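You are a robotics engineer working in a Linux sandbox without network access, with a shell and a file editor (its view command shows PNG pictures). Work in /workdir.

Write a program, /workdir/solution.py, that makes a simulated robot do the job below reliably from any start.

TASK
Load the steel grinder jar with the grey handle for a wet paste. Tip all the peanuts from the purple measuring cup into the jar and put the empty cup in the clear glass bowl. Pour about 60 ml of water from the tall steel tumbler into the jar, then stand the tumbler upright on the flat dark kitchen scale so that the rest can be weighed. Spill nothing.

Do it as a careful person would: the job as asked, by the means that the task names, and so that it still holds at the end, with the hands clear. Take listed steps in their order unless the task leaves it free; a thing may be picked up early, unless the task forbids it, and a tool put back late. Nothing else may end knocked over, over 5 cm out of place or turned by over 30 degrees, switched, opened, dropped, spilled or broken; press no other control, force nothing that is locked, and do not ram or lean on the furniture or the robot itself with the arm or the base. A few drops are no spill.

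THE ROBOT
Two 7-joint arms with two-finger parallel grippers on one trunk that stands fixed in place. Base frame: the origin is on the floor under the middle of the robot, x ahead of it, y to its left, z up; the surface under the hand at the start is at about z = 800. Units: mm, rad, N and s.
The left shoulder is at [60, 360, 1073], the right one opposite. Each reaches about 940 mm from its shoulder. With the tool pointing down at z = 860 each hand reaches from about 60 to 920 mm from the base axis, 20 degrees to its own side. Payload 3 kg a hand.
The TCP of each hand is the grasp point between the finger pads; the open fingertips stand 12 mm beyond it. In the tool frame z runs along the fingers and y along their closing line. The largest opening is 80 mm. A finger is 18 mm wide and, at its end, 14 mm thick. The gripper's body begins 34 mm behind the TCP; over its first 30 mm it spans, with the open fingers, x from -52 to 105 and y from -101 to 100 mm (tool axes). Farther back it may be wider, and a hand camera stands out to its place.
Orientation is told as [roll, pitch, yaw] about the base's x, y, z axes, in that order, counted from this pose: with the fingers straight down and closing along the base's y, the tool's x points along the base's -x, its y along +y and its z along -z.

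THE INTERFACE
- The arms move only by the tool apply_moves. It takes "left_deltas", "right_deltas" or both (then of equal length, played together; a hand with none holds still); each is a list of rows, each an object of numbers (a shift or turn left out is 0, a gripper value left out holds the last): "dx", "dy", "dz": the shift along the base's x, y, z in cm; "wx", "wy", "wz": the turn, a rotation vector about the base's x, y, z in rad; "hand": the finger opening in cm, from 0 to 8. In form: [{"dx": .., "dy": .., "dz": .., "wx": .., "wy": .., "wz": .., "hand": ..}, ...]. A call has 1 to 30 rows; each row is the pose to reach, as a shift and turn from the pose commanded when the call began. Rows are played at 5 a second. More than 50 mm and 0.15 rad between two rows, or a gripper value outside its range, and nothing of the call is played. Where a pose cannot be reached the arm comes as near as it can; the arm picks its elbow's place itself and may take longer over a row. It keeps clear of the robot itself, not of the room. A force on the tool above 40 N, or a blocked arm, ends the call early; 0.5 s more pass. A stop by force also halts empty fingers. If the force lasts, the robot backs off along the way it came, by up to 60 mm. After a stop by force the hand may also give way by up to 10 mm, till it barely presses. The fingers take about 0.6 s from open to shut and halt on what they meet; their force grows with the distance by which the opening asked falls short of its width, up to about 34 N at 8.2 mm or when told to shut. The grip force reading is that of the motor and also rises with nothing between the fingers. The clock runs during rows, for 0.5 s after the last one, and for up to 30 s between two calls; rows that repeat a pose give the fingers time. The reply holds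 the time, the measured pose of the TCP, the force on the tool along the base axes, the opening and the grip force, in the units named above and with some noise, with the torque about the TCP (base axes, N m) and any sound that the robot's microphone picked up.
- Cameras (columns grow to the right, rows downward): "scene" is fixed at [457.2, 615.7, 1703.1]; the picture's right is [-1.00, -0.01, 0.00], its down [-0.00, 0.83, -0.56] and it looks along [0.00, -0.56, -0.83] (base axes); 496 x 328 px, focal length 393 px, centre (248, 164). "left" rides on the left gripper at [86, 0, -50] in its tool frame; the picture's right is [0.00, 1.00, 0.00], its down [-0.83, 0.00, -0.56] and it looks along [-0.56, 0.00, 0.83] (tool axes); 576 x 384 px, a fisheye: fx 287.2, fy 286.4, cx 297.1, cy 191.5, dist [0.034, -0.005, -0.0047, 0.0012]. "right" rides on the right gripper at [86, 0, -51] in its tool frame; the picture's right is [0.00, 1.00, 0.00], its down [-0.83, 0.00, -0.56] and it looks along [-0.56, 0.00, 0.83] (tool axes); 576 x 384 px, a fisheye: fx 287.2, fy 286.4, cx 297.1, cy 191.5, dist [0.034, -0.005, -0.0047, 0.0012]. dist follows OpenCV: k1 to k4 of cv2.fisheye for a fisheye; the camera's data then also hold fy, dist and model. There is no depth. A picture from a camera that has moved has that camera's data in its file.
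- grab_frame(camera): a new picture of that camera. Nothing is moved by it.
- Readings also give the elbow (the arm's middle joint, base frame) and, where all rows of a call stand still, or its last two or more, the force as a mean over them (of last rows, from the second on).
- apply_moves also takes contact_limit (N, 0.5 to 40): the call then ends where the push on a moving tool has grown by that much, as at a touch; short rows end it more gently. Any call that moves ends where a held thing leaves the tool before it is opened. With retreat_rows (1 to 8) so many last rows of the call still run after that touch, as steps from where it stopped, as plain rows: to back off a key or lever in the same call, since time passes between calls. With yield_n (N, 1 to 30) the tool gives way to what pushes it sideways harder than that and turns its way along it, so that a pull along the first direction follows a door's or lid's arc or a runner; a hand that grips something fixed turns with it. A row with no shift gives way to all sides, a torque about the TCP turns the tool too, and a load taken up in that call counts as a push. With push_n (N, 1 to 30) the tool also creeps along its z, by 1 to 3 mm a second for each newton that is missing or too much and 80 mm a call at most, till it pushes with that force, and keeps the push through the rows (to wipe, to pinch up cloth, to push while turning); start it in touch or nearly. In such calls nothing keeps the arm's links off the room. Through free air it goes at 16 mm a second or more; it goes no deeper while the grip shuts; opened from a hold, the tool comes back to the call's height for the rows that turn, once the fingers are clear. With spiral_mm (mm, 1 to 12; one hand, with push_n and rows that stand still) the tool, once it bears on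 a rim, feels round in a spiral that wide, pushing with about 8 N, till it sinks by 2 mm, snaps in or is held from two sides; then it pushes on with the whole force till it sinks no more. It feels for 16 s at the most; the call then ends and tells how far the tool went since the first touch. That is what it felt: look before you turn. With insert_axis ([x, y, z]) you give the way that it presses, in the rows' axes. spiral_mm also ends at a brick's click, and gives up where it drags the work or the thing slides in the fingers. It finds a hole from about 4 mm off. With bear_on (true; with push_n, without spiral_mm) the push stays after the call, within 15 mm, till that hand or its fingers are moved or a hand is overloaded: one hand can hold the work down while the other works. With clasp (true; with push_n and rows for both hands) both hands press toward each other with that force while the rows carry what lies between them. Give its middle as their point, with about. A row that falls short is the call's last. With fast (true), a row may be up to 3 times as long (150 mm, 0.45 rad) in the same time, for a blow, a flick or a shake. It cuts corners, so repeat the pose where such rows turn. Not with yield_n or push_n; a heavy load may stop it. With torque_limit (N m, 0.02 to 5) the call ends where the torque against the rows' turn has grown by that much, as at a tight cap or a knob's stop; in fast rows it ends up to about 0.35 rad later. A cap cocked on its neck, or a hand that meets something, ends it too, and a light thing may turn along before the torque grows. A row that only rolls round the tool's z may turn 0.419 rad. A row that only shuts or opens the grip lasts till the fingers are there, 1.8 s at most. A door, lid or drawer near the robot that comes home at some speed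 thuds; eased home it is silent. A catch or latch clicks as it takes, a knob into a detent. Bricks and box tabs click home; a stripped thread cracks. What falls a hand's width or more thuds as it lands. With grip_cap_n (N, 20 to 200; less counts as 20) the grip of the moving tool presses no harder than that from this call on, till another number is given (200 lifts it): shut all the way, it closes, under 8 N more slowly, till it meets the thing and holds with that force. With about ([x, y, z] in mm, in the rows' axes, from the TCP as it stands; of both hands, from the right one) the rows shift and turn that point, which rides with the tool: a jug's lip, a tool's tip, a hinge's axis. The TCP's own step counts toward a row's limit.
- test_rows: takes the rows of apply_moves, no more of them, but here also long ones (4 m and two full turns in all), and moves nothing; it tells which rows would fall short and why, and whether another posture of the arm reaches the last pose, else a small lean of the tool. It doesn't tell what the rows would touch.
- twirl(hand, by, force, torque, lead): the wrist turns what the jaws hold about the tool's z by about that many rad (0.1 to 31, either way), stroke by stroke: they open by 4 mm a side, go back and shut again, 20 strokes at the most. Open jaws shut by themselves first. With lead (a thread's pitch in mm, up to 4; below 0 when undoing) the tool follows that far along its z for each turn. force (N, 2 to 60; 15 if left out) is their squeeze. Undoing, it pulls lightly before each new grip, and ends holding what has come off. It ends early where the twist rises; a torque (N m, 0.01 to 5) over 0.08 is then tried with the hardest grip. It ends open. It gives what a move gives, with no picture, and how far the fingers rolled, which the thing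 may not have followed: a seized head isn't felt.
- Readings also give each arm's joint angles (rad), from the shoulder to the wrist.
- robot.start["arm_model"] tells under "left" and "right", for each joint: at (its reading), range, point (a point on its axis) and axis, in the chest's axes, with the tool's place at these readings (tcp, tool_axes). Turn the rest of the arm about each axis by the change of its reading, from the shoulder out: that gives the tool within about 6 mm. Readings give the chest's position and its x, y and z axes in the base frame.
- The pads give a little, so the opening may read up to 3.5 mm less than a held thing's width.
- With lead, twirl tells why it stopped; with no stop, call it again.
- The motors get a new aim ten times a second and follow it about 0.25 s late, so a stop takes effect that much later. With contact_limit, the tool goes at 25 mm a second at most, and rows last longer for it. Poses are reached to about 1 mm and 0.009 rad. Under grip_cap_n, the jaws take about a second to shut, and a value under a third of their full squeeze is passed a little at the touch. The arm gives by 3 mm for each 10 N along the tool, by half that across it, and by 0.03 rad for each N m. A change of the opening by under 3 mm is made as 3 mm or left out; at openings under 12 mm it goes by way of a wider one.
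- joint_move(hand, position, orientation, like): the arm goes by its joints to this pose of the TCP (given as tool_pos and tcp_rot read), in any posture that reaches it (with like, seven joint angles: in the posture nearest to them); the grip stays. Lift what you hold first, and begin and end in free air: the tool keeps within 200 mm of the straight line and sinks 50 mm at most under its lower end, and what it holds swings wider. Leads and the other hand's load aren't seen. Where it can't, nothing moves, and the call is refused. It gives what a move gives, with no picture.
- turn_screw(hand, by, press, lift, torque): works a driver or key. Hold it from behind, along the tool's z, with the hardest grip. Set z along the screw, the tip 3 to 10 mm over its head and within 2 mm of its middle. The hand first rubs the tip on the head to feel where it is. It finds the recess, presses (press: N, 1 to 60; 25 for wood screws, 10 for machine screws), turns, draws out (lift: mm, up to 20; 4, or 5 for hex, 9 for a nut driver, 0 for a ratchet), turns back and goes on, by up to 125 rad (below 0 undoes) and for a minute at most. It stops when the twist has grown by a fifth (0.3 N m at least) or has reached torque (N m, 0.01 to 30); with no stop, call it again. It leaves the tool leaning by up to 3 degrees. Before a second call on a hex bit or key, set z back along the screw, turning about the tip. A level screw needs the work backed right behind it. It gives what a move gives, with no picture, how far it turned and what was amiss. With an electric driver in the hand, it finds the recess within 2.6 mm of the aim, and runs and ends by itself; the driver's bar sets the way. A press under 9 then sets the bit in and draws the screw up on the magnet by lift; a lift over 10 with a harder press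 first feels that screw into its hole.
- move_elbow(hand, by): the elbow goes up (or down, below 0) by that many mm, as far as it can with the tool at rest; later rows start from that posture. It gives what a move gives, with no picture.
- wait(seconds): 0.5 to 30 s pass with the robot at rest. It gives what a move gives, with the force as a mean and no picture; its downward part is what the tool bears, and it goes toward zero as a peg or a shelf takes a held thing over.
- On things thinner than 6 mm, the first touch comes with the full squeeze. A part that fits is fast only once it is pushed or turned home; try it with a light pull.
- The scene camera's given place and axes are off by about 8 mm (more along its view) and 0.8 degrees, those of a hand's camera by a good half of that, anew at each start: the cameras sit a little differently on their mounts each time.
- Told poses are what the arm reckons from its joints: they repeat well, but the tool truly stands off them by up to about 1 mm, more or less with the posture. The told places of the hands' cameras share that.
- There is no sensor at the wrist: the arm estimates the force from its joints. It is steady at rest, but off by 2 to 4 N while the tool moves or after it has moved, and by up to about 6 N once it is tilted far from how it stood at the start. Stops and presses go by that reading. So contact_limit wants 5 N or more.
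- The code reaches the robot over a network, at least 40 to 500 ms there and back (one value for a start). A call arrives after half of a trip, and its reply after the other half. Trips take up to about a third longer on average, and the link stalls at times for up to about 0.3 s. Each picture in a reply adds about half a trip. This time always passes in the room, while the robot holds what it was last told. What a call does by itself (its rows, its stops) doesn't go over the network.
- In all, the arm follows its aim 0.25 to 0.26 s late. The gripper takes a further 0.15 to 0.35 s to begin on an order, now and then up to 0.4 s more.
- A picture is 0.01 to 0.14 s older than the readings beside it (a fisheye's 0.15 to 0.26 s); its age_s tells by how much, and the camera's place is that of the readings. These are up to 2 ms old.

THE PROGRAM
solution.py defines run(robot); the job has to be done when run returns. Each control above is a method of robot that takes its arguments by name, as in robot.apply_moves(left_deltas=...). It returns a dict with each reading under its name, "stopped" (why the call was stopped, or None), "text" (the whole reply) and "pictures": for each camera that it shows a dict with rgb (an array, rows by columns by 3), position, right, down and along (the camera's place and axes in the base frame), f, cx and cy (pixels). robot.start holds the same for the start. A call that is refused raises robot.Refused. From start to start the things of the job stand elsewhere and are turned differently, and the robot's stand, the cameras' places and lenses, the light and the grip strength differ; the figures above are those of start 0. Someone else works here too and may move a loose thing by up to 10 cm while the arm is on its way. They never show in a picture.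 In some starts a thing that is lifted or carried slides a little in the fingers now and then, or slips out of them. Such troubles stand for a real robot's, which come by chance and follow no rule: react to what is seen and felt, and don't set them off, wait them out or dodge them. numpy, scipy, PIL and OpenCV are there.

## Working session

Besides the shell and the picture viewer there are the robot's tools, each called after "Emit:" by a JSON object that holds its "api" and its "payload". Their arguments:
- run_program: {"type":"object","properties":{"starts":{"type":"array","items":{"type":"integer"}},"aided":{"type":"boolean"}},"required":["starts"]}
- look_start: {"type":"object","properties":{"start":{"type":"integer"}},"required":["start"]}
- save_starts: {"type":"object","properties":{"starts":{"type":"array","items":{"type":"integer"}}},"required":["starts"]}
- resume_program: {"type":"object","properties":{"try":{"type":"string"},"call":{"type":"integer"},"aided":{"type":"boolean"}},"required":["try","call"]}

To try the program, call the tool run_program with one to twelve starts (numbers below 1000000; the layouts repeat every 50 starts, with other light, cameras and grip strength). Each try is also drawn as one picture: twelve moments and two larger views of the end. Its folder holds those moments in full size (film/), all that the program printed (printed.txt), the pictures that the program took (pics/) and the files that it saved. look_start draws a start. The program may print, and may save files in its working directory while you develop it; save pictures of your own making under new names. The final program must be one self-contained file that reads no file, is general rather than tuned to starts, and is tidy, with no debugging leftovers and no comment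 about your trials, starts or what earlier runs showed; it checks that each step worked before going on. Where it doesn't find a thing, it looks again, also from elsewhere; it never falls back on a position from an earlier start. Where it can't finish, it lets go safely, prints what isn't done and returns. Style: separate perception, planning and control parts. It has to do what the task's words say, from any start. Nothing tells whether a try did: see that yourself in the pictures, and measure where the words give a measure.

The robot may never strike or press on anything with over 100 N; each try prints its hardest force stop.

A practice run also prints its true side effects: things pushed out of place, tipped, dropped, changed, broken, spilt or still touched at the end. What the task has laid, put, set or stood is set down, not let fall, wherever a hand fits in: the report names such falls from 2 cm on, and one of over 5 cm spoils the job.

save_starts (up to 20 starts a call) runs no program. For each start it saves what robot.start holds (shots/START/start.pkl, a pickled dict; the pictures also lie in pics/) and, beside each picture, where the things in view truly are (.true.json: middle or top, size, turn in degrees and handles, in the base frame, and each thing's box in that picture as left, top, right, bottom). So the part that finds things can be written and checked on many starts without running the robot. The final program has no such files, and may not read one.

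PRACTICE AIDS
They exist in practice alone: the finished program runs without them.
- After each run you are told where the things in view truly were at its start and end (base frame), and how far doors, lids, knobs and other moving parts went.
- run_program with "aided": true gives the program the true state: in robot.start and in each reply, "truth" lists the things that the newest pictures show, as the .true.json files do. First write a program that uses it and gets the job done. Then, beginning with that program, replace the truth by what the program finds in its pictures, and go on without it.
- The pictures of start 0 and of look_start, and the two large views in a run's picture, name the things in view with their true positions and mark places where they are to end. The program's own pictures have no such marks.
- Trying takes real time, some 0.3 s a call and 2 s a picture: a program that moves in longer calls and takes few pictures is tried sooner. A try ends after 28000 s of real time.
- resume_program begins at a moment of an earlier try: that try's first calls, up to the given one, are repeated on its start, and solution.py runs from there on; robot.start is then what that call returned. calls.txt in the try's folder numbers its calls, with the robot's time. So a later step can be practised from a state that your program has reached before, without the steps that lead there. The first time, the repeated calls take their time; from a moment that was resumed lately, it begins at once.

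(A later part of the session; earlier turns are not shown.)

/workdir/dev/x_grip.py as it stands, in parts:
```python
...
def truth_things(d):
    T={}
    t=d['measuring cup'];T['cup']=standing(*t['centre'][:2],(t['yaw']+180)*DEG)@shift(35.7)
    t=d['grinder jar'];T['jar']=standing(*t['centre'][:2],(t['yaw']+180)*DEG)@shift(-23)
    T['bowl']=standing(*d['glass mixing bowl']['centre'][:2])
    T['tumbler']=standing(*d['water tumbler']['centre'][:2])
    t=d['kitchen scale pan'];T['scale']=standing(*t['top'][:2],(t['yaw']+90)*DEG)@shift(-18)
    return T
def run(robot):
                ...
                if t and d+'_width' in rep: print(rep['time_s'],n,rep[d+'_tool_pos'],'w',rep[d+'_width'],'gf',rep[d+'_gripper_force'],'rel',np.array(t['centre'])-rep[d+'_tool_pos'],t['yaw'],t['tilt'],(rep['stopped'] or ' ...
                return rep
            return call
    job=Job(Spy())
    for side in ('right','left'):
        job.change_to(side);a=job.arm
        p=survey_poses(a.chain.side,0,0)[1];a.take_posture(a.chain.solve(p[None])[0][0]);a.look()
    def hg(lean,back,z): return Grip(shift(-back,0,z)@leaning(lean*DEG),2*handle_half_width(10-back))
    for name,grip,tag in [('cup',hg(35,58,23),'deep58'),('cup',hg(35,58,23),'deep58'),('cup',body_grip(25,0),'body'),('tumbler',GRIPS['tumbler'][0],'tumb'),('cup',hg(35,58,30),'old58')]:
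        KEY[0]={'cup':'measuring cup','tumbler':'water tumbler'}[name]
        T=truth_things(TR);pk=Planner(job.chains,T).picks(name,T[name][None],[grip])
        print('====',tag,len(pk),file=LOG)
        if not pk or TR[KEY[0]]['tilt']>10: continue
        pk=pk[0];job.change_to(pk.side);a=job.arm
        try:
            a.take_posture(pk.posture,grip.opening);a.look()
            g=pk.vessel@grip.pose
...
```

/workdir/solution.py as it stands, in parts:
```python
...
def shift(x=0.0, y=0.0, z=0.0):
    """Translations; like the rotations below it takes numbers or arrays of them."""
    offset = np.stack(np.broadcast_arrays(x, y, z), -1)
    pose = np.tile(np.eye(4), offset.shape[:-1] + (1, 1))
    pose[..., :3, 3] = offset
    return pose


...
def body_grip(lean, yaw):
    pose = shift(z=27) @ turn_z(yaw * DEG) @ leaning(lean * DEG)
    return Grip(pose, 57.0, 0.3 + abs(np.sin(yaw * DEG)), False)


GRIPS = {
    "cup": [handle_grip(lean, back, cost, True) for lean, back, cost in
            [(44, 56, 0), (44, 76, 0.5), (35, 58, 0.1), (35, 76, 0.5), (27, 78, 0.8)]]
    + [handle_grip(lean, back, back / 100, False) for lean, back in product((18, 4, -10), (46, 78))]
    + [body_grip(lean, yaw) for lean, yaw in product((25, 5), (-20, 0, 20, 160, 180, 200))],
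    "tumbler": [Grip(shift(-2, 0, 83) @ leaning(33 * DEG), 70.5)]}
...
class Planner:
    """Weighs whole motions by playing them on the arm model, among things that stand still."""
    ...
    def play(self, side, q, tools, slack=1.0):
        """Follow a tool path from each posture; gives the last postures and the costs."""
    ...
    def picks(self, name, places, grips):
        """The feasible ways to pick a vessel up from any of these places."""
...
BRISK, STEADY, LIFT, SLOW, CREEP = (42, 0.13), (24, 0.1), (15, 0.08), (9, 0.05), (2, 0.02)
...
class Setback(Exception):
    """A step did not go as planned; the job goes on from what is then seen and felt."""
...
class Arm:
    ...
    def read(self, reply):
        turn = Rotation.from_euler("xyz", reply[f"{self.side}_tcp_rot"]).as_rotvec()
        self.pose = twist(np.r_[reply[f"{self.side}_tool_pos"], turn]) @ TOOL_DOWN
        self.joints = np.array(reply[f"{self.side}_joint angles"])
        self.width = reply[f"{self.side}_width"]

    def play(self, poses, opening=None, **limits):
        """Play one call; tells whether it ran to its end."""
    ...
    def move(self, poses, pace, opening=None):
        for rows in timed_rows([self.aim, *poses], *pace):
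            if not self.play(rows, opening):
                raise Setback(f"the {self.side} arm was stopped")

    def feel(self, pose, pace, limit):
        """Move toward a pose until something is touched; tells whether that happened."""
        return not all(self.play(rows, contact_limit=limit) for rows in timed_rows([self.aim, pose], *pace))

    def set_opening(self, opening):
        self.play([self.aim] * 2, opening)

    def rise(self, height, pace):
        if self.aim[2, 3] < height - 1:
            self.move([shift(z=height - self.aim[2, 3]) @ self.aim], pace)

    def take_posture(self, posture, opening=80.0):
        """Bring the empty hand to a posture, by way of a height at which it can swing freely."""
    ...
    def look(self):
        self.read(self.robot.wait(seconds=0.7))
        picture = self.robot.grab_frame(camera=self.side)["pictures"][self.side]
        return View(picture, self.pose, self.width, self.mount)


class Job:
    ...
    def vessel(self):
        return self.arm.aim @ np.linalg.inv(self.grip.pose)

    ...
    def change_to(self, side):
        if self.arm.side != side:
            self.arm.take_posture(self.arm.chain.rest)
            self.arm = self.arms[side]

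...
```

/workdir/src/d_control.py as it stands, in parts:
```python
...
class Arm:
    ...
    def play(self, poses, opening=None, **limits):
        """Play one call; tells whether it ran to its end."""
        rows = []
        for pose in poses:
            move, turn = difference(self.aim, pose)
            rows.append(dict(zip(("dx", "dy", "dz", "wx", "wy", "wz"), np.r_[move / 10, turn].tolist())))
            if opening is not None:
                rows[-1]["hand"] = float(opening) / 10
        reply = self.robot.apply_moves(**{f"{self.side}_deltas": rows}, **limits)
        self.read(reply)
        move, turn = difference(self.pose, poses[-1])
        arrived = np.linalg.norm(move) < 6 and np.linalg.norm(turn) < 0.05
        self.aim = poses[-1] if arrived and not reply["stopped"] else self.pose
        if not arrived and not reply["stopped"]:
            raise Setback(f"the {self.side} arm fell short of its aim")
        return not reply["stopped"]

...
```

```bash
cd /workdir && sed -n '/====/,$p' runs/011_start3/log.txt | grep -v -E "wait|joint_move|gf 0" | sed 's/apply_moves //' | cut -c1-120 | awk '{if ($1=="====") print; else print $1,$4,$6,$8,substr($0,index($0,"rel")+3)}' | paste - - 
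```

```text
==== deep58 1	24.7 823.4] 33.3 25.9  [-20.3   8.5  -6.4] -19.0 0 
26.1 848.2] 33.3 25.9  [-20.4   7.8  -6.2] -19.0 0 	27.7 883.9] 33.3 25.8  [-20.7   7.9  -5.9] -19.0 0 
29.3 923.5] 33.3 26.2  [-20.7   7.9  -6.5] -19.0 0 	30.9 963.6] 33.3 25.5  [-20.1   8.2  -6.6] -19.0 0 
32.5 963.5] 33.3 25.8  [-21.    7.7  -6.5] -19.0 0 	34.1 963.2] 33.3 25.9  [-20.1   7.5  -6.2] -19.0 0 
35.7 963.3] 33.3 26.2  [-20.    8.2  -6.3] -20.0 0 	37.3 964.0] 33.3 25.9  [-20.5   8.   -6. ] -19.0 0 
38.9 963.7] 33.3 25.8  [-20.2   8.   -6.7] -19.0 0 	40.5 963.3] 33.3 25.4  [-20.6   8.2  -6.3] -19.0 0 
42.0 963.5] 33.3 25.5  [-20.1   8.   -6.5] -19.0 0 	43.6 963.8] 33.3 25.8  [-20.8   8.   -6.8] -20.0 0 
45.2 963.1] 33.3 26.0  [-20.8   8.5  -6.1] -19.0 0 	46.8 963.5] 33.3 26.0  [-20.9   7.6  -6.5] -19.0 0 
48.4 963.1] 33.3 26.2  [-20.5   8.7  -6.1] -20.0 1 	50.0 964.1] 33.3 26.0  [-19.9   7.9  -6.1] -20.0 1 
51.6 914.1] 33.3 26.3  [-20.    7.9  -6.1] -20.0 1 	53.0 868.6] 33.3 25.7  [-20.4   7.8  -6.6] -20.0 1 
54.4 835.9] 33.3 25.5  [-20.4   8.   -6.9] -20.0 1 	57.2 822.9] 33.3 26.0  [-20.2   8.2  -5.9] -20.0 1 stopped in row 10 (right hand): the force on t
==== deep58 1	72.6 823.6] 33.3 25.6  [-21.    8.3  -6.6] -19.0 0 
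74.0 848.5] 33.3 26.2  [-20.5   7.8  -6.5] -19.0 0 	75.6 883.5] 33.3 25.6  [-21.    7.6  -6.5] -19.0 0 
77.2 923.4] 33.3 26.0  [-20.6   7.6  -6.4] -19.0 0 	78.7 963.6] 33.3 25.9  [-20.1   7.8  -5.6] -19.0 0 
80.3 963.7] 33.3 26.0  [-20.1   7.7  -5.7] -19.0 0 	81.9 963.1] 33.3 25.8  [-20.6   7.6  -6.1] -19.0 0 
83.5 963.8] 33.3 26.1  [-20.2   8.3  -6.8] -19.0 0 	85.1 963.7] 33.3 25.8  [-20.6   7.9  -5.7] -19.0 0 
86.7 964.0] 33.3 25.8  [-20.7   7.5  -6. ] -19.0 0 	88.3 963.4] 33.3 26.0  [-20.9   7.4  -6.4] -19.0 0 
89.9 963.4] 33.3 25.9  [-20.3   8.2  -6.4] -19.0 0 	91.5 963.3] 33.3 26.3  [-20.6   8.5  -6.3] -19.0 0 
93.1 963.6] 33.3 25.4  [-20.5   8.   -6.6] -19.0 0 	94.7 963.2] 33.3 26.3  [-20.3   7.5  -6.2] -19.0 0 
96.2 963.7] 33.3 26.1  [-20.6   8.4  -6.7] -19.0 0 	97.8 963.5] 33.3 26.2  [-20.4   8.2  -6.5] -19.0 0 
99.4 913.7] 33.3 26.0  [-20.    7.4  -5.7] -19.0 0 	100.8 868.5] 33.3 26.0  [-20.2   8.5  -6.5] -19.0 0 
102.2 835.6] 33.3 26.1  [-20.2   8.5  -6.6] -19.0 0 	105.0 822.7] 33.3 26.2  [-20.2   7.5  -5.7] -19.0 1 stopped in row 10 (right hand): the force on 
==== body 2	127.2 827.3] 57.4 25.7  [ 35.2 -12.  -10.3] -19.0 0 
128.6 851.9] 57.4 25.8  [ 34.2 -12.1  -9.9] -19.0 0 	130.2 887.3] 57.4 25.8  [ 35.1 -11.9  -9.3] -19.0 0 
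131.8 927.1] 57.4 25.8  [ 35.  -11.6 -10.1] -19.0 0 	133.4 966.7] 57.4 25.5  [ 34.8 -11.4  -9.7] -19.0 0 
135.0 967.9] 57.4 26.0  [ 35.  -12.1  -9.9] -19.0 0 	136.6 967.4] 57.4 25.6  [ 34.5 -11.3  -9.4] -19.0 0 
138.2 967.4] 57.4 26.1  [ 34.2 -11.6  -9.4] -19.0 0 	139.8 967.2] 57.4 25.7  [ 34.5 -11.5 -10.2] -19.0 0 
141.3 967.1] 57.4 25.5  [ 34.2 -12.1 -10.1] -19.0 0 	142.9 966.9] 57.1 26.2  [ 34.3 -11.4  -9.9] -19.0 0 
144.5 967.1] 57.1 25.9  [ 34.9 -11.4 -10.1] -19.0 0 	146.1 967.1] 57.1 25.4  [ 34.3 -11.7 -10.1] -19.0 0 
147.7 967.3] 57.1 26.3  [ 34.6 -12.1 -10.3] -19.0 0 	149.3 966.9] 57.1 26.3  [ 35.2 -11.8  -9.9] -19.0 0 
150.9 966.9] 57.1 26.0  [ 35.1 -11.2  -9.9] -19.0 0 	152.5 967.3] 57.1 26.8  [ 34.1 -11.3  -9.3] -19.0 0 
154.1 916.7] 57.1 26.1  [ 34.3 -11.7  -9.7] -19.0 0 	155.5 871.9] 57.1 25.9  [ 35.  -11.6  -9.9] -19.0 0 
156.8 839.4] 57.1 25.9  [ 35.2 -11.7  -9.4] -19.0 0 	159.6 826.8] 57.1 25.6  [ 34.7 -11.6  -9.8] -19.0 0 stopped in row 10 (left hand): the force on t
==== tumb 42	180.3 883.2] 70.0 25.5  [ -1.8   0.2 -35.2] -24.0 0 
181.7 907.6] 70.0 26.1  [ -2.3   0.2 -35.6] -25.0 0 	183.3 943.5] 70.0 25.4  [ -2.    0.  -35.5] -25.0 0 
184.9 983.5] 70.0 26.4  [ -2.    0.5 -35.5] -25.0 0 	186.5 1022.7] 70.0 26.3  [ -1.9   0.7 -35.7] -25.0 0 
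188.1 1023.1] 70.0 25.8  [ -1.2   0.2 -36.1] -25.0 0 	189.7 1023.4] 70.0 26.3  [ -1.8   0.2 -35.4] -25.0 0 
191.3 1022.9] 70.0 25.9  [ -1.    0.  -35.9] -25.0 0 	192.9 1023.1] 70.0 26.3  [ -1.9   0.3 -35.1] -25.0 0 
194.4 1022.9] 70.0 26.4  [ -2.1   0.  -35.9] -25.0 0 	196.0 1023.6] 70.0 25.7  [ -1.    0.6 -35.6] -25.0 0 
197.8 1023.3] 69.2 24.1  [ -3.3  -0.3 -35.3] -27.0 0 	199.4 1023.0] 69.2 23.6  [ -2.8  -0.3 -35. ] -27.0 0 
200.9 1023.0] 69.2 24.1  [ -3.    0.1 -36. ] -27.0 0 	202.5 1023.5] 69.2 24.0  [ -3.   -0.6 -35.5] -27.0 0 
204.1 1023.6] 69.2 24.1  [ -3.5  -0.1 -35.6] -27.0 0 	206.5 1022.0] 69.2 23.6  [ -3.8  -0.5 -35. ] -28.0 0 
208.8 972.6] 69.2 23.5  [ -3.5  -0.3 -35.6] -28.0 0 	210.2 928.1] 69.2 24.0  [ -3.9  -0.9 -36.1] -28.0 0 
211.6 895.2] 69.2 23.5  [ -3.5  -0.1 -35.2] -28.0 0 	214.2 883.4] 69.2 23.2  [ -3.9  -0.7 -35.4] -28.0 0 stopped in row 10 (right hand): the force on t
==== old58 1	229.8 830.7] 34.2 25.8  [-21.3   7.6 -13.7] -17.0 0 
231.2 855.7] 34.2 26.4  [-21.5   7.3 -13.7] -17.0 0 	233.0 890.4] 34.2 25.9  [-21.4   7.7 -13.4] -17.0 0 
234.6 930.5] 34.2 25.9  [-21.5   7.7 -13.5] -17.0 0 	236.1 970.4] 34.2 26.2  [-21.3   7.8 -13.4] -17.0 0 
237.7 970.9] 34.2 26.3  [-22.    7.5 -13.9] -17.0 0 	239.3 970.3] 34.2 26.1  [-22.1   7.8 -13.3] -17.0 0 
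240.9 970.6] 34.2 26.3  [-21.3   7.4 -13.6] -17.0 0 	242.5 970.5] 34.2 26.2  [-21.1   8.2 -13.5] -17.0 0 
244.1 969.9] 34.2 25.7  [-22.4   8.1 -13.9] -17.0 0 	245.7 970.0] 34.2 26.1  [-21.8   7.4 -13. ] -17.0 0 
247.3 970.6] 34.2 25.6  [-22.    7.9 -13.6] -17.0 0 	248.9 970.2] 33.6 25.9  [-22.    7.9 -13.2] -18.0 4 
250.4 970.2] 33.6 25.9  [-22.7   8.8 -13.2] -18.0 4 	252.0 970.3] 33.6 26.6  [-22.4   8.4 -13.3] -18.0 4 
253.6 970.1] 33.6 25.5  [-22.4   8.  -13.1] -19.0 4 	255.2 970.5] 33.6 26.4  [-22.5   8.1 -13.5] -19.0 4 
256.8 920.6] 33.6 26.1  [-22.1   8.5 -13.6] -18.0 4 	258.2 875.5] 33.6 26.1  [-22.2   8.4 -13.5] -18.0 4 
259.6 842.1] 33.6 25.8  [-22.6   8.6 -13.1] -18.0 4 	262.2 828.4] 33.6 25.9  [-23.5   9.5 -11.4] -18.0 2 
```

```bash
cd /workdir && grep -E " w (69|70|71)" runs/010_start4/log.txt runs/010_start1/log.txt | awk '{for(i=1;i<=NF;i++) if($i=="w") printf "%s ", $(i+1)}'; python3 - <<'E'
s=open('dev/x_grip.py').read()
a=s.index("    for name,grip,tag in");
s=s[:a]+'''    for name,grip,tag,cap in [('cup',body_grip(25,0),'body',200),('tumbler',GRIPS['tumbler'][0],'tumb',200),('cup',hg(35,58,25),'h58cap',20),('cup',hg(35,58,25),'h58',200),('cup',hg(20,44,25),'plate',200)]:
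        KEY[0]={'cup':'measuring cup','tumbler':'water tumbler'}[name]
        T=truth_things(TR);pk=Planner(job.chains,T).picks(name,T[name][None],[grip]+([body_grip(25,180),body_grip(5,0)] if tag=='body' else []))
        print('====',tag,len(pk),file=LOG)
        if not pk or TR[KEY[0]]['tilt']>10: continue
        pk=pk[0];job.change_to(pk.side);a=job.arm;grip=pk.grip
        try:
            a.take_posture(pk.posture,grip.opening);a.look()
            g=pk.vessel@grip.pose
            a.move([g],STEADY);a.play([a.aim]*8,0,grip_cap_n=cap)
            a.move([shift(z=60)@g],LIFT)
            for k in range(10):
                a.play([shift(12*np.sin(2*t),12*np.sin(3*t),60+25*(1-np.cos(2*t)))@g for t in np.linspace(0,2*np.pi,31)[1:]])
            a.move([shift(z=12)@g],STEADY)
            a.feel(shift(z=-3)@g,CREEP,5)
        except Setback as e: print(e,file=LOG)
        a.set_opening(grip.opening);a.rise(a.aim[2,3]+100,LIFT);a.look()
'''
open('dev/x_grip.py','w').write(s)
E
cat > dev/ev.py <<'E'
import sys,re,glob,numpy as np
for d in sorted(glob.glob('/workdir/runs/%s_*'%sys.argv[1])):
    print(d[14:]);prev=None
    for l in open(d+'/log.txt'):
        if l.startswith('===='): prev=None;print('\n  ',l.split()[1],end=': ');continue
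        m=re.match(r'(\S+) apply_moves .* w (\S+) gf (\S+) rel \[(.*)\] (\S+) (\S+) ?(.*)',l)
        if not m: continue
        v=np.array([float(m[2]),*map(float,m[4].split()),float(m[5]),float(m[6])])
        if 'left the' in m[7]: print('OUT t%s'%m[1],(v-prev).round(0),end=' ');prev=None;continue
        if float(m[3])<8: continue
        if prev is None: print('t%s w%s gf%s'%(m[1],m[2],m[3]),end=' ');prev=v
        elif (np.abs(v-prev)>[.15,2.2,2.2,2.2,1.5,1.5]).any(): print('| t%s'%m[1],(v-prev).round(1).tolist(),end=' ');prev=v
    print()
E
cat src/[a-d]_*.py dev/x_grip.py > solution.py
```

```text
69.7 69.7 69.7 69.7 69.7 69.7 69.5 69.5 69.5 69.5 69.5 69.5 69.1 69.1 69.1 69.1 69.1 69.1 
```

Emit:
{"api": "run_program", "payload": {"starts": [0,1,2,4,5,6,7,8], "aided": true}}

```text
start 0: the program ran to its end; ended at 457 s after 127 calls; force stops 0; side effects: none; picture: runs/012_start0/film.png
truly, at the start (base frame, mm): measuring cup middle [368.0, -65.0, 817.0], turned -12.0 degrees; grinder jar middle [699.0, 158.0, 856.0], turned 90.0 degrees; glass mixing bowl middle [373.0, -328.0, 844.0], turned 163.0 degrees; water tumbler middle [550.0, -82.0, 848.0], turned 16.0 degrees; kitchen scale pan top [428.0, 300.0, 818.0], turned -90.0 degrees; lid latch middle [699.0, 85.0, 904.0], slid to 0.0 (shut 0.0, open 9.0); coconut slice middle [679.0, -139.0, 811.0], turned -102.0 degrees; tablespoon middle [671.0, -195.0, 809.0], turned -101.0 degrees; coconut slice middle [690.0, -139.0, 808.0], turned -101.0 degrees; coconut slice middle [674.0, -128.0, 806.0], turned -101.0 degrees; jar spindle middle [699.0, 181.0, 831.0], turned to -0.0 degrees (shut 0.0, open 360.0); grinder jar lid middle [645.0, 335.0, 823.0], turned -90.0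 degrees
truly, at the end (base frame, mm): measuring cup middle [365.0, -65.0, 817.0], turned -12.0 degrees; grinder jar middle [699.0, 158.0, 856.0], turned 90.0 degrees; glass mixing bowl middle [373.0, -328.0, 844.0], turned 163.0 degrees; water tumbler middle [550.0, -82.0, 848.0], turned 16.0 degrees; kitchen scale pan top [428.0, 300.0, 818.0], turned -90.0 degrees; coconut slice middle [674.0, -128.0, 806.0], turned -101.0 degrees; kitchen scale tare button middle [324.0, 245.0, 819.0], slid to -0.0 (shut 0.0, open 2.0); coconut slice middle [679.0, -139.0, 811.0], turned -102.0 degrees; tablespoon middle [671.0, -195.0, 809.0], turned -101.0 degrees; coconut slice middle [690.0, -139.0, 808.0], turned -101.0 degrees; lid latch middle [699.0, 85.0, 904.0], slid to 0.0 (shut 0.0, open 9.0); kitchen scale middle [410.0, 300.0, 809.0], turned -90.0 degrees; jar spindle middle [699.0, 181.0, 831.0], turned to -0.0 degrees (shut 0.0, open 360.0)
truly, parts that move: lid latch slides from 0 (shut) to 9 (open) mm: 0 at the start, 0 to 0 on the way, 0 at the end; jar spindle turns from 0 (shut) to 360 (open) degrees: -0 at the start, -0 to -0 on the way, -0 at the end; kitchen scale tare button slides from 0 (shut) to 2 (open) mm: -0 at the start, -0 to -0 on the way, -0 at the end; pulse button slides from 0 (shut) to 4 (open) mm: -0 at the start, -0 to -0 on the way, -0 at the end; speed dial turns from 0 (shut) to 135 (open) degrees: 0 at the start, 0 to 0 on the way, 0 at the end

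start 1: the program ran to its end; ended at 295 s after 81 calls; force stops 0; side effects: none; picture: runs/012_start1/film.png
truly, at the start (base frame, mm): measuring cup middle [384.0, 9.0, 817.0], turned -100.0 degrees; grinder jar middle [716.0, 128.0, 856.0], turned -48.0 degrees; glass mixing bowl middle [378.0, -222.0, 844.0], turned 4.0 degrees; water tumbler middle [545.0, 99.0, 848.0], turned 101.0 degrees; kitchen scale pan top [428.0, 350.0, 818.0], turned -90.0 degrees; lid latch middle [667.0, 182.0, 904.0], slid to 0.0 (shut 0.0, open 9.0)
truly, at the end (base frame, mm): measuring cup middle [382.0, -40.0, 817.0], turned -72.0 degrees; grinder jar middle [716.0, 128.0, 856.0], turned -48.0 degrees; glass mixing bowl middle [378.0, -222.0, 844.0], turned 4.0 degrees; water tumbler middle [546.0, 96.0, 848.0], turned 105.0 degrees; kitchen scale pan top [428.0, 350.0, 818.0], turned -90.0 degrees; kitchen scale tare button middle [324.0, 295.0, 819.0], slid to -0.0 (shut 0.0, open 2.0); coconut slice middle [674.0, -78.0, 806.0], turned -101.0 degrees; coconut slice middle [679.0, -89.0, 811.0], turned -102.0 degrees; coconut slice middle [690.0, -90.0, 808.0], turned -101.0 degrees; tablespoon middle [671.0, -145.0, 809.0], turned -101.0 degrees; kitchen scale middle [410.0, 350.0, 809.0], turned -90.0 degrees; jar spindle middle [731.0, 111.0, 831.0], turned to -0.0 degrees (shut 0.0, open 360.0)
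truly, parts that move: lid latch slides from 0 (shut) to 9 (open) mm: 0 at the start, 0 to 0 on the way, 0 at the end; kitchen scale tare button slides from 0 (shut) to 2 (open) mm: -0 at the start, -0 to -0 on the way, -0 at the end; jar spindle turns from 0 (shut) to 360 (open) degrees: -0 at the start, -0 to -0 on the way, -0 at the end; pulse button slides from 0 (shut) to 4 (open) mm: -0 at the start, -0 to -0 on the way, -0 at the end

start 2: the program ran to its end; ended at 465 s after 130 calls; force stops 0; side effects: none; picture: runs/012_start2/film.png
truly, at the start (base frame, mm): measuring cup middle [453.0, -201.0, 817.0], turned -1.0 degrees; grinder jar middle [701.0, 63.0, 856.0], turned -138.0 degrees; glass mixing bowl middle [341.0, -430.0, 844.0], turned 87.0 degrees; water tumbler middle [293.0, 85.0, 848.0], turned -82.0 degrees; kitchen scale pan top [428.0, 250.0, 818.0], turned -90.0 degrees; lid latch middle [755.0, 112.0, 904.0], slid to 0.0 (shut 0.0, open 9.0); kitchen scale middle [410.0, 250.0, 809.0], turned -90.0 degrees; grinder jar lid middle [645.0, 285.0, 823.0], turned -90.0 degrees
truly, at the end (base frame, mm): measuring cup middle [450.0, -200.0, 817.0], turned 2.0 degrees; grinder jar middle [701.0, 63.0, 856.0], turned -138.0 degrees; glass mixing bowl middle [341.0, -430.0, 844.0], turned 87.0 degrees; water tumbler middle [293.0, 85.0, 848.0], turned -81.0 degrees; kitchen scale pan top [428.0, 250.0, 818.0], turned -90.0 degrees; tablespoon middle [671.0, -245.0, 809.0], turned -101.0 degrees; coconut slice middle [674.0, -178.0, 806.0], turned -101.0 degrees; coconut slice middle [679.0, -189.0, 811.0], turned -102.0 degrees; coconut slice middle [690.0, -189.0, 808.0], turned -101.0 degrees; jar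 spindle middle [684.0, 48.0, 831.0], turned to -0.0 degrees (shut 0.0, open 360.0); dough ball middle [605.0, -510.0, 816.0]; small steel plate middle [625.0, -550.0, 809.0], turned -90.0 degrees; dough ball middle [664.0, -551.0, 817.0]; dough ball middle [599.0, -586.0, 816.0]; lid latch middle [755.0, 112.0, 904.0], slid to 0.0 (shut 0.0, open 9.0)
truly, parts that move: lid latch slides from 0 (shut) to 9 (open) mm: 0 at the start, 0 to 0 on the way, 0 at the end; kitchen scale tare button slides from 0 (shut) to 2 (open) mm: -0 at the start, -0 to -0 on the way, -0 at the end; pulse button slides from 0 (shut) to 4 (open) mm: -0 at the start, -0 to -0 on the way, -0 at the end; speed dial turns from 0 (shut) to 135 (open) degrees: 0 at the start, 0 to 0 on the way, 0 at the end; jar spindle turns from 0 (shut) to 360 (open) degrees: -0 at the start, -0 to -0 on the way, -0 at the end; drive coupler turns from 0 (shut) to 360 (open) degrees: -0 at the start, -0 to -0 on the way, -0 at the end

start 4: the program ran to its end; ended at 470 s after 127 calls; force stops 0; side effects: none; picture: runs/012_start4/film.png
truly, at the start (base frame, mm): measuring cup middle [408.0, -16.0, 817.0], turned -59.0 degrees; grinder jar middle [710.0, 126.0, 856.0], turned 137.0 degrees; glass mixing bowl middle [399.0, -455.0, 844.0], turned 118.0 degrees; water tumbler middle [580.0, -97.0, 848.0], turned -95.0 degrees; kitchen scale pan top [428.0, 300.0, 818.0], turned -90.0 degrees; tablespoon middle [671.0, -195.0, 809.0], turned -101.0 degrees; kitchen scale middle [410.0, 300.0, 809.0], turned -90.0 degrees; coconut slice middle [679.0, -139.0, 811.0], turned -102.0 degrees; coconut slice middle [690.0, -139.0, 808.0], turned -101.0 degrees; coconut slice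 middle [674.0, -128.0, 806.0], turned -101.0 degrees; kitchen scale tare button middle [324.0, 245.0, 819.0], slid to -0.0 (shut 0.0, open 2.0); lid latch middle [763.0, 77.0, 904.0], slid to 0.0 (shut 0.0, open 9.0); jar spindle middle [693.0, 142.0, 831.0], turned to -0.0 degrees (shut 0.0, open 360.0); grinder jar lid middle [645.0, 335.0, 823.0], turned -90.0 degrees
truly, at the end (base frame, mm): measuring cup middle [407.0, -13.0, 817.0], turned -57.0 degrees; grinder jar middle [710.0, 126.0, 856.0], turned 137.0 degrees; glass mixing bowl middle [399.0, -455.0, 844.0], turned 118.0 degrees; water tumbler middle [583.0, -92.0, 848.0], turned -104.0 degrees; kitchen scale pan top [428.0, 300.0, 818.0], turned -90.0 degrees; kitchen scale tare button middle [324.0, 245.0, 819.0], slid to -0.0 (shut 0.0, open 2.0); coconut slice middle [674.0, -128.0, 806.0], turned -101.0 degrees; coconut slice middle [679.0, -139.0, 811.0], turned -102.0 degrees; coconut slice middle [690.0, -139.0, 808.0], turned -101.0 degrees; tablespoon middle [671.0, -195.0, 809.0], turned -101.0 degrees; kitchen scale middle [410.0, 300.0, 809.0], turned -90.0 degrees; lid latch middle [763.0, 77.0, 904.0], slid to 0.0 (shut 0.0, open 9.0); grinder jar lid middle [645.0, 335.0, 823.0], turned -90.0 degrees
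truly, parts that move: kitchen scale tare button slides from 0 (shut) to 2 (open) mm: -0 at the start, -0 to -0 on the way, -0 at the end; lid latch slides from 0 (shut) to 9 (open) mm: 0 at the start, 0 to 0 on the way, 0 at the end; jar spindle turns from 0 (shut) to 360 (open) degrees: -0 at the start, -0 to -0 on the way, -0 at the end; pulse button slides from 0 (shut) to 4 (open) mm: -0 at the start, -0 to -0 on the way, -0 at the end; speed dial turns from 0 (shut) to 135 (open) degrees: 0 at the start, 0 to 0 on the way, 0 at the end

start 5: the program ran to its end; ended at 215 s after 69 calls; force stops 0; side effects: none; picture: runs/012_start5/film.png
truly, at the start (base frame, mm): measuring cup middle [513.0, -121.0, 817.0], turned -93.0 degrees; grinder jar middle [819.0, 192.0, 856.0], turned 22.0 degrees; glass mixing bowl middle [406.0, -327.0, 844.0], turned -97.0 degrees; water tumbler middle [438.0, 93.0, 848.0], turned -125.0 degrees; kitchen scale pan top [478.0, 350.0, 818.0], turned -90.0 degrees; tablespoon middle [721.0, -145.0, 809.0], turned -101.0 degrees; lid latch middle [751.0, 165.0, 904.0], slid to 0.0 (shut 0.0, open 9.0); coconut slice middle [729.0, -89.0, 811.0], turned -102.0 degrees; coconut slice middle [740.0, -90.0, 808.0], turned -101.0 degrees; coconut slice middle [724.0, -78.0, 806.0], turned -101.0 degrees
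truly, at the end (base frame, mm): measuring cup middle [514.0, -121.0, 817.0], turned -92.0 degrees; grinder jar middle [819.0, 192.0, 856.0], turned 22.0 degrees; glass mixing bowl middle [406.0, -327.0, 844.0], turned -97.0 degrees; water tumbler middle [434.0, 94.0, 848.0], turned -135.0 degrees; kitchen scale pan top [478.0, 350.0, 818.0], turned -90.0 degrees; tablespoon middle [721.0, -145.0, 809.0], turned -101.0 degrees; coconut slice middle [724.0, -78.0, 806.0], turned -101.0 degrees; coconut slice middle [729.0, -89.0, 811.0], turned -102.0 degrees; coconut slice middle [740.0, -90.0, 808.0], turned -101.0 degrees; dough ball middle [655.0, -410.0, 816.0]; small steel plate middle [675.0, -450.0, 809.0], turned -90.0 degrees; dough ball middle [714.0, -452.0, 817.0]; dough ball middle [649.0, -487.0, 816.0]
truly, parts that move: lid latch slides from 0 (shut) to 9 (open) mm: 0 at the start, 0 to 0 on the way, 0 at the end; kitchen scale tare button slides from 0 (shut) to 2 (open) mm: -0 at the start, -0 to -0 on the way, -0 at the end; jar spindle turns from 0 (shut) to 360 (open) degrees: -0 at the start, -0 to -0 on the way, -0 at the end

start 6: the program ran to its end; ended at 456 s after 128 calls; force stops 0; side effects: none; picture: runs/012_start6/film.png
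truly, at the start (base frame, mm): measuring cup middle [367.0, -79.0, 817.0], turned 110.0 degrees; grinder jar middle [781.0, 13.0, 856.0], turned -24.0 degrees; glass mixing bowl middle [425.0, -305.0, 844.0], turned -151.0 degrees; water tumbler middle [597.0, 43.0, 848.0], turned 111.0 degrees; kitchen scale pan top [478.0, 300.0, 818.0], turned -90.0 degrees; lid latch middle [715.0, 44.0, 904.0], slid to 0.0 (shut 0.0, open 9.0); kitchen scale middle [460.0, 300.0, 809.0], turned -90.0 degrees; kitchen scale tare button middle [374.0, 245.0, 819.0], slid to -0.0 (shut 0.0, open 2.0); tablespoon middle [721.0, -195.0, 809.0], turned -101.0 degrees; coconut slice middle [729.0, -139.0, 811.0], turned -102.0 degrees; coconut slice middle [724.0, -128.0, 806.0], turned -101.0 degrees; coconut slice middle [740.0, -139.0, 808.0], turned -101.0 degrees
truly, at the end (base frame, mm): measuring cup middle [369.0, -82.0, 817.0], turned 110.0 degrees; grinder jar middle [781.0, 13.0, 856.0], turned -24.0 degrees; glass mixing bowl middle [425.0, -305.0, 844.0], turned -151.0 degrees; water tumbler middle [599.0, 41.0, 848.0], turned 107.0 degrees; kitchen scale pan top [478.0, 300.0, 818.0], turned -90.0 degrees; kitchen scale tare button middle [374.0, 245.0, 819.0], slid to -0.0 (shut 0.0, open 2.0); coconut slice middle [724.0, -128.0, 806.0], turned -101.0 degrees; coconut slice middle [729.0, -139.0, 811.0], turned -102.0 degrees; tablespoon middle [721.0, -195.0, 809.0], turned -101.0 degrees; coconut slice middle [740.0, -139.0, 808.0], turned -101.0 degrees; kitchen scale middle [460.0, 300.0, 809.0], turned -90.0 degrees
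truly, parts that move: lid latch slides from 0 (shut) to 9 (open) mm: 0 at the start, 0 to 0 on the way, 0 at the end; kitchen scale tare button slides from 0 (shut) to 2 (open) mm: -0 at the start, -0 to -0 on the way, -0 at the end; pulse button slides from 0 (shut) to 4 (open) mm: -0 at the start, -0 to -0 on the way, -0 at the end; jar spindle turns from 0 (shut) to 360 (open) degrees: -0 at the start, -0 to -0 on the way, -0 at the end

start 7: the program crashed; ended at 100 s after 29 calls; force stops 0; side effects: none; picture: runs/012_start7/film.png
truly, at the start (base frame, mm): measuring cup middle [394.0, -13.0, 817.0], turned 114.0 degrees; grinder jar middle [671.0, -26.0, 856.0], turned -70.0 degrees; glass mixing bowl middle [340.0, -234.0, 844.0], turned 175.0 degrees; water tumbler middle [597.0, 164.0, 848.0], turned -166.0 degrees; kitchen scale pan top [428.0, 250.0, 818.0], turned -90.0 degrees; lid latch middle [646.0, 43.0, 904.0], slid to 0.0 (shut 0.0, open 9.0)
truly, at the end (base frame, mm): measuring cup middle [473.0, 10.0, 817.0], turned 78.0 degrees; grinder jar middle [671.0, -26.0, 856.0], turned -70.0 degrees; glass mixing bowl middle [340.0, -234.0, 844.0], turned 175.0 degrees; water tumbler middle [597.0, 164.0, 848.0], turned -166.0 degrees; kitchen scale pan top [428.0, 250.0, 818.0], turned -90.0 degrees; lid latch middle [646.0, 43.0, 904.0], slid to 0.0 (shut 0.0, open 9.0); kitchen scale tare button middle [324.0, 195.0, 819.0], slid to -0.0 (shut 0.0, open 2.0); jar spindle middle [679.0, -47.0, 831.0], turned to -0.0 degrees (shut 0.0, open 360.0); kitchen scale middle [410.0, 250.0, 809.0], turned -90.0 degrees; coconut slice middle [674.0, -178.0, 806.0], turned -101.0 degrees; coconut slice middle [679.0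, -189.0, 811.0], turned -102.0 degrees; coconut slice middle [690.0, -190.0, 808.0], turned -101.0 degrees; tablespoon middle [671.0, -245.0, 809.0], turned -101.0 degrees; grinder jar lid middle [645.0, 285.0, 823.0], turned -90.0 degrees
truly, parts that move: lid latch slides from 0 (shut) to 9 (open) mm: 0 at the start, 0 to 0 on the way, 0 at the end; jar spindle turns from 0 (shut) to 360 (open) degrees: -0 at the start, -0 to -0 on the way, -0 at the end; kitchen scale tare button slides from 0 (shut) to 2 (open) mm: -0 at the start, -0 to -0 on the way, -0 at the end; pulse button slides from 0 (shut) to 4 (open) mm: -0 at the start, -0 to -0 on the way, -0 at the end; speed dial turns from 0 (shut) to 135 (open) degrees: 0 at the start, 0 to 0 on the way, 0 at the end; drive coupler turns from 0 (shut) to 360 (open) degrees: -0 at the start, -0 to -0 on the way, -0 at the end
Traceback (most recent call last):
  File "solution.py", line 1523, in run
    a.set_opening(grip.opening);a.rise(a.aim[2,3]+100,LIFT);a.look()
                                ~~~~~~^^^^^^^^^^^^^^^^^^^^^
  File "solution.py", line 1128, in rise
    self.move([shift(z=height - self.aim[2, 3]) @ self.aim], pace)
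    ~~~~~~~~~^^^^^^^^^^^^^^^^^^^^^^^^^^^^^^^^^^^^^^^^^^^^^^^^^^^^^
  File "solution.py", line 1116, in move
    if not self.play(rows, opening):
           ~~~~~~~~~^^^^^^^^^^^^^^^
  File "solution.py", line 1111, in play
    raise Setback(f"the {self.side} arm fell short of its aim")
<run_path>.Setback: the right arm fell short of its aim

start 8: the program ran to its end; ended at 299 s after 79 calls; force stops 0; side effects: none; picture: runs/012_start8/film.png
truly, at the start (base frame, mm): measuring cup middle [457.0, -187.0, 817.0], turned 45.0 degrees; grinder jar middle [703.0, 32.0, 856.0], turned 102.0 degrees; glass mixing bowl middle [418.0, -422.0, 844.0], turned 148.0 degrees; water tumbler middle [464.0, -34.0, 848.0], turned -69.0 degrees; kitchen scale pan top [478.0, 250.0, 818.0], turned -90.0 degrees; lid latch middle [718.0, -40.0, 904.0], slid to 0.0 (shut 0.0, open 9.0); kitchen scale middle [460.0, 250.0, 809.0], turned -90.0 degrees; tablespoon middle [721.0, -245.0, 809.0], turned -101.0 degrees; kitchen scale tare button middle [374.0, 195.0, 819.0], slid to -0.0 (shut 0.0, open 2.0); coconut slice middle [729.0, -189.0, 811.0], turned -102.0 degrees; grinder jar lid middle [695.0, 285.0, 823.0], turned -90.0 degrees; coconut slice middle [740.0, -190.0, 808.0], turned -101.0 degrees; jar spindle middle [698.0, 54.0, 831.0], turned to -0.0 degrees (shut 0.0, open 360.0); coconut slice middle [724.0, -178.0, 806.0], turned -101.0 degrees
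truly, at the end (base frame, mm): measuring cup middle [456.0, -187.0, 817.0], turned 45.0 degrees; grinder jar middle [703.0, 32.0, 856.0], turned 102.0 degrees; glass mixing bowl middle [418.0, -422.0, 844.0], turned 148.0 degrees; water tumbler middle [463.0, -35.0, 848.0], turned -68.0 degrees; kitchen scale pan top [478.0, 250.0, 818.0], turned -90.0 degrees; coconut slice middle [724.0, -178.0, 806.0], turned -101.0 degrees; tablespoon middle [721.0, -245.0, 809.0], turned -101.0 degrees; coconut slice middle [729.0, -189.0, 811.0], turned -102.0 degrees; lid latch middle [718.0, -40.0, 904.0], slid to 0.0 (shut 0.0, open 9.0); coconut slice middle [740.0, -190.0, 808.0], turned -101.0 degrees; jar spindle middle [698.0, 54.0, 831.0], turned to -0.0 degrees (shut 0.0, open 360.0); dough ball middle [655.0, -510.0, 816.0]; kitchen scale tare button middle [374.0, 195.0, 819.0], slid to -0.0 (shut 0.0, open 2.0); small steel plate middle [675.0, -550.0, 809.0], turned -90.0 degrees; kitchen scale middle [460.0, 250.0, 809.0], turned -90.0 degrees
truly, parts that move: lid latch slides from 0 (shut) to 9 (open) mm: 0 at the start, 0 to 0 on the way, 0 at the end; kitchen scale tare button slides from 0 (shut) to 2 (open) mm: -0 at the start, -0 to -0 on the way, -0 at the end; jar spindle turns from 0 (shut) to 360 (open) degrees: -0 at the start, -0 to -0 on the way, -0 at the end; pulse button slides from 0 (shut) to 4 (open) mm: -0 at the start, -0 to -0 on the way, -0 at the end; speed dial turns from 0 (shut) to 135 (open) degrees: 0 at the start, 0 to 0 on the way, 0 at the end
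```

```bash
cd /workdir; python3 dev/ev.py 012 | grep -v '^$'
```

```text
012_start0
   body: t21.9 w57.0 gf34.7 
   tumb: t112.4 w71.0 gf33.9 
   h58cap: t202.8 w33.5 gf19.4 | t274.7 [0.0, -1.4, -0.6, 1.4, 0.0, 2.0] 
   h58: t291.1 w33.2 gf34.0 | t363.1 [0.0, -1.3, -0.1, 1.3, 0.0, 2.0] 
   plate: t380.2 w35.4 gf34.1 
012_start1
   body: t25.0 w57.2 gf25.1 
   tumb: t123.0 w69.5 gf25.2 | t158.7 [-0.7, 1.0, -1.7, 0.1, 3.0, 0.0] 
   h58cap: 
   h58: 
   plate: t220.8 w35.3 gf25.2 OUT t224.7 [ -35.    6.  -50. -103.   21.    4.] t231.4 w0.0 gf19.8 | t286.8 [0.0, -1.7, 0.1, 45.1, -1.0, 2.0] 
012_start2
   body: t23.0 w57.1 gf30.1 | t44.5 [-0.3, -0.8, -0.4, 0.9, 0.0, 0.0] 
   tumb: t116.7 w70.2 gf29.7 
   h58cap: t206.3 w33.6 gf17.5 | t274.0 [-0.3, 0.2, -0.1, 0.7, 0.0, 1.0] | t275.4 [0.3, -0.6, 0.0, -0.8, 0.0, 0.0] | t278.0 [-0.3, -0.7, 0.2, 1.3, 0.0, 1.0] 
   h58: t294.2 w33.1 gf30.2 
   plate: t388.1 w35.4 gf29.8 
012_start4
   body: t23.0 w57.0 gf29.2 | t92.0 [-0.3, 0.3, 0.6, 0.4, 0.0, 0.0] 
   tumb: t115.4 w70.7 gf29.1 | t124.0 [-0.8, 1.9, 2.2, -0.6, -4.0, 1.0] | t157.7 [-0.8, -0.1, 0.8, 0.3, -3.0, 0.0] | t164.4 [-0.2, 0.7, 2.0, -0.1, -2.0, -1.0] 
   h58cap: t208.4 w33.5 gf17.2 | t281.7 [0.0, -0.5, 0.9, 1.2, 0.0, 2.0] 
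   h58: t299.0 w33.2 gf29.2 
   plate: t390.2 w35.6 gf28.8 | t463.9 [-0.2, 0.3, 1.1, 0.7, -1.0, 2.0] 
012_start5
   body: t22.3 w57.0 gf28.4 
   tumb: t115.4 w71.0 gf28.2 OUT t117.2 [-34.  -4.   1. -60. -10.   0.] 
   h58cap: 
   h58: 
   plate: t139.0 w35.6 gf27.9 | t160.4 [-0.2, -0.3, -0.8, 0.4, 0.0, 0.0] 
012_start6
   body: t25.7 w57.0 gf36.8 | t73.6 [-0.3, 0.2, 0.1, 1.4, 0.0, 0.0] 
   tumb: t114.5 w70.3 gf36.6 | t122.9 [-1.4, 1.5, -1.7, -0.4, -4.0, 0.0] 
   h58cap: t204.0 w33.2 gf18.7 | t275.7 [0.0, 0.5, -0.4, 2.1, 0.0, 3.0] 
   h58: t291.6 w33.2 gf36.8 | t313.1 [-0.3, 0.9, -1.4, 1.3, 0.0, 2.0] 
   plate: t379.8 w35.3 gf37.3 
012_start7
   body: t28.1 w57.3 gf22.9 OUT t31.8 [-22.  32.  10. -96. -30.   0.] t38.6 w0.0 gf17.7 | t94.3 [0.0, 1.3, 0.0, 42.6, 0.0, 4.0] 
012_start8
   body: t26.1 w56.6 gf37.5 | t96.7 [0.0, -0.1, -0.3, -0.3, 0.0, 2.0] 
   tumb: t121.5 w70.7 gf37.5 
   h58cap: 
   h58: 
   plate: t217.2 w35.7 gf37.7 | t219.2 [-0.4, 0.1, -0.5, 1.0, 0.0, 0.0] 
```

```bash
cd /workdir && for s in 1 5 7; do grep -B3 -A2 "left the" runs/012_start$s/log.txt | cut -c1-260; echo; done
```

```text
218.1 apply_moves [383.4, 0.5, 824.5] w 58.0 gf 0.2 rel [ 0.6  8.5 -7.5] -100.0 0 
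220.8 apply_moves [383.4, 0.5, 824.7] w 35.3 gf 25.2 rel [ 1.6  8.5 -7.7] -99.0 0 
222.7 apply_moves [383.3, 0.6, 884.8] w 35.3 gf 25.5 rel [ 1.7  8.4 -7.8] -99.0 0 
224.7 apply_moves [388.9, -7.3, 931.5] w 0.0 gf 20.1 rel [   7.1  -41.7 -110.5] -78.0 4 stopped in row 7 (left hand): the held thing left the tool; the comman
231.4 apply_moves [382.5, 0.2, 885.1] w 0.0 gf 19.8 rel [ 15.5 -48.2 -68.1] -76.0 0 
238.1 apply_moves [383.0, 0.4, 885.2] w 0.0 gf 19.6 rel [ 15.  -48.4 -68.2] -76.0 0 

110.6 wait [438.2, 94.9, 1023.0] w 79.9 gf 0.1 rel [  -0.2   -1.9 -175. ] -125.0 0 
112.8 apply_moves [438.1, 95.2, 883.1] w 79.9 gf 0.1 rel [ -0.1  -2.2 -35.1] -125.0 0 
115.4 apply_moves [438.1, 95.2, 883.1] w 71.0 gf 28.2 rel [ -0.1  -2.2 -35.1] -125.0 0 
117.2 apply_moves [437.7, 95.5, 943.1] w 37.3 gf 0.1 rel [ -3.7  -1.5 -95.1] -135.0 0 stopped in row 6 (right hand): the held thing left the tool; the comma
the right arm was stopped
118.9 apply_moves [437.6, 95.5, 943.2] w 79.9 gf 0.0 rel [ -3.6  -1.5 -95.2] -135.0 0 

25.2 apply_moves [408.0, -46.0, 827.1] w 80.0 gf 0.0 rel [-14.   33.  -10.1] 114.0 0 
28.1 apply_moves [408.2, -46.2, 827.1] w 57.3 gf 22.9 rel [-15.2  33.2 -10.1] 114.0 0 
30.1 apply_moves [408.0, -46.4, 887.5] w 57.3 gf 23.2 rel [-15.   33.4  -9.5] 114.0 0 
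31.8 apply_moves [419.1, -46.0, 923.1] w 35.3 gf 0.1 rel [  16.9   43.  -106.1] 84.0 0 stopped in row 5 (right hand): the held thing left the tool; the comma
38.6 apply_moves [408.3, -45.3, 886.7] w 0.0 gf 17.7 rel [ 27.7  42.3 -69.7] 84.0 0 
45.4 apply_moves [407.9, -45.1, 886.9] w 0.0 gf 17.2 rel [ 28.1  42.1 -69.9] 84.0 0 
```

```bash
cd /workdir && python3 - <<'E'
s=open('dev/x_grip.py').read()
a=s.index("    for name,grip,tag,cap in");
s=s[:a]+'''    for grip,tag in [(hg(24,43,24),'plate'),(body_grip(25,0),'body'),(hg(35,58,27),'h58')]*4:
        name='cup'
        T=truth_things(TR);pk=Planner(job.chains,T).picks(name,T[name][None],[grip]+([body_grip(25,180),body_grip(5,0)] if tag=='body' else []))
        print('====',tag,len(pk),file=LOG)
        if not pk or TR[KEY[0]]['tilt']>10: continue
        pk=pk[0];job.change_to(pk.side);a=job.arm;grip=pk.grip
        try:
            a.take_posture(pk.posture,grip.opening);a.look()
            g=truth_things(TR)[name]@grip.pose
            a.move([shift(z=130)@g,g],STEADY);a.set_opening(0)
            a.move([shift(z=140)@g],LIFT)
            to=np.r_[np.array([560,a.chain.side*120])-g[:2,3],0];to*=1/np.linalg.norm(to)
            for k in range(9):
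                if not a.play([shift(*(70*(1-np.cos(2*t))*to))@shift(z=140)@g for t in np.linspace(0,2*np.pi,31)[1:]]): raise Setback('out')
            a.move([shift(z=12)@g],STEADY)
            a.feel(shift(z=-3)@g,CREEP,5)
        except Setback as e: print(e,file=LOG)
        try: a.set_opening(grip.opening);a.rise(960,LIFT)
        except Setback: pass
        a.look()
'''
open('dev/x_grip.py','w').write(s)
E
sed -i "s/        if float(m\[3\])<8: continue/        if float(m[3])<8 or 'changed by' in m[7]: continue/" dev/ev.py
cat src/[a-d]_*.py dev/x_grip.py > solution.py
```

```text
(no output)
```

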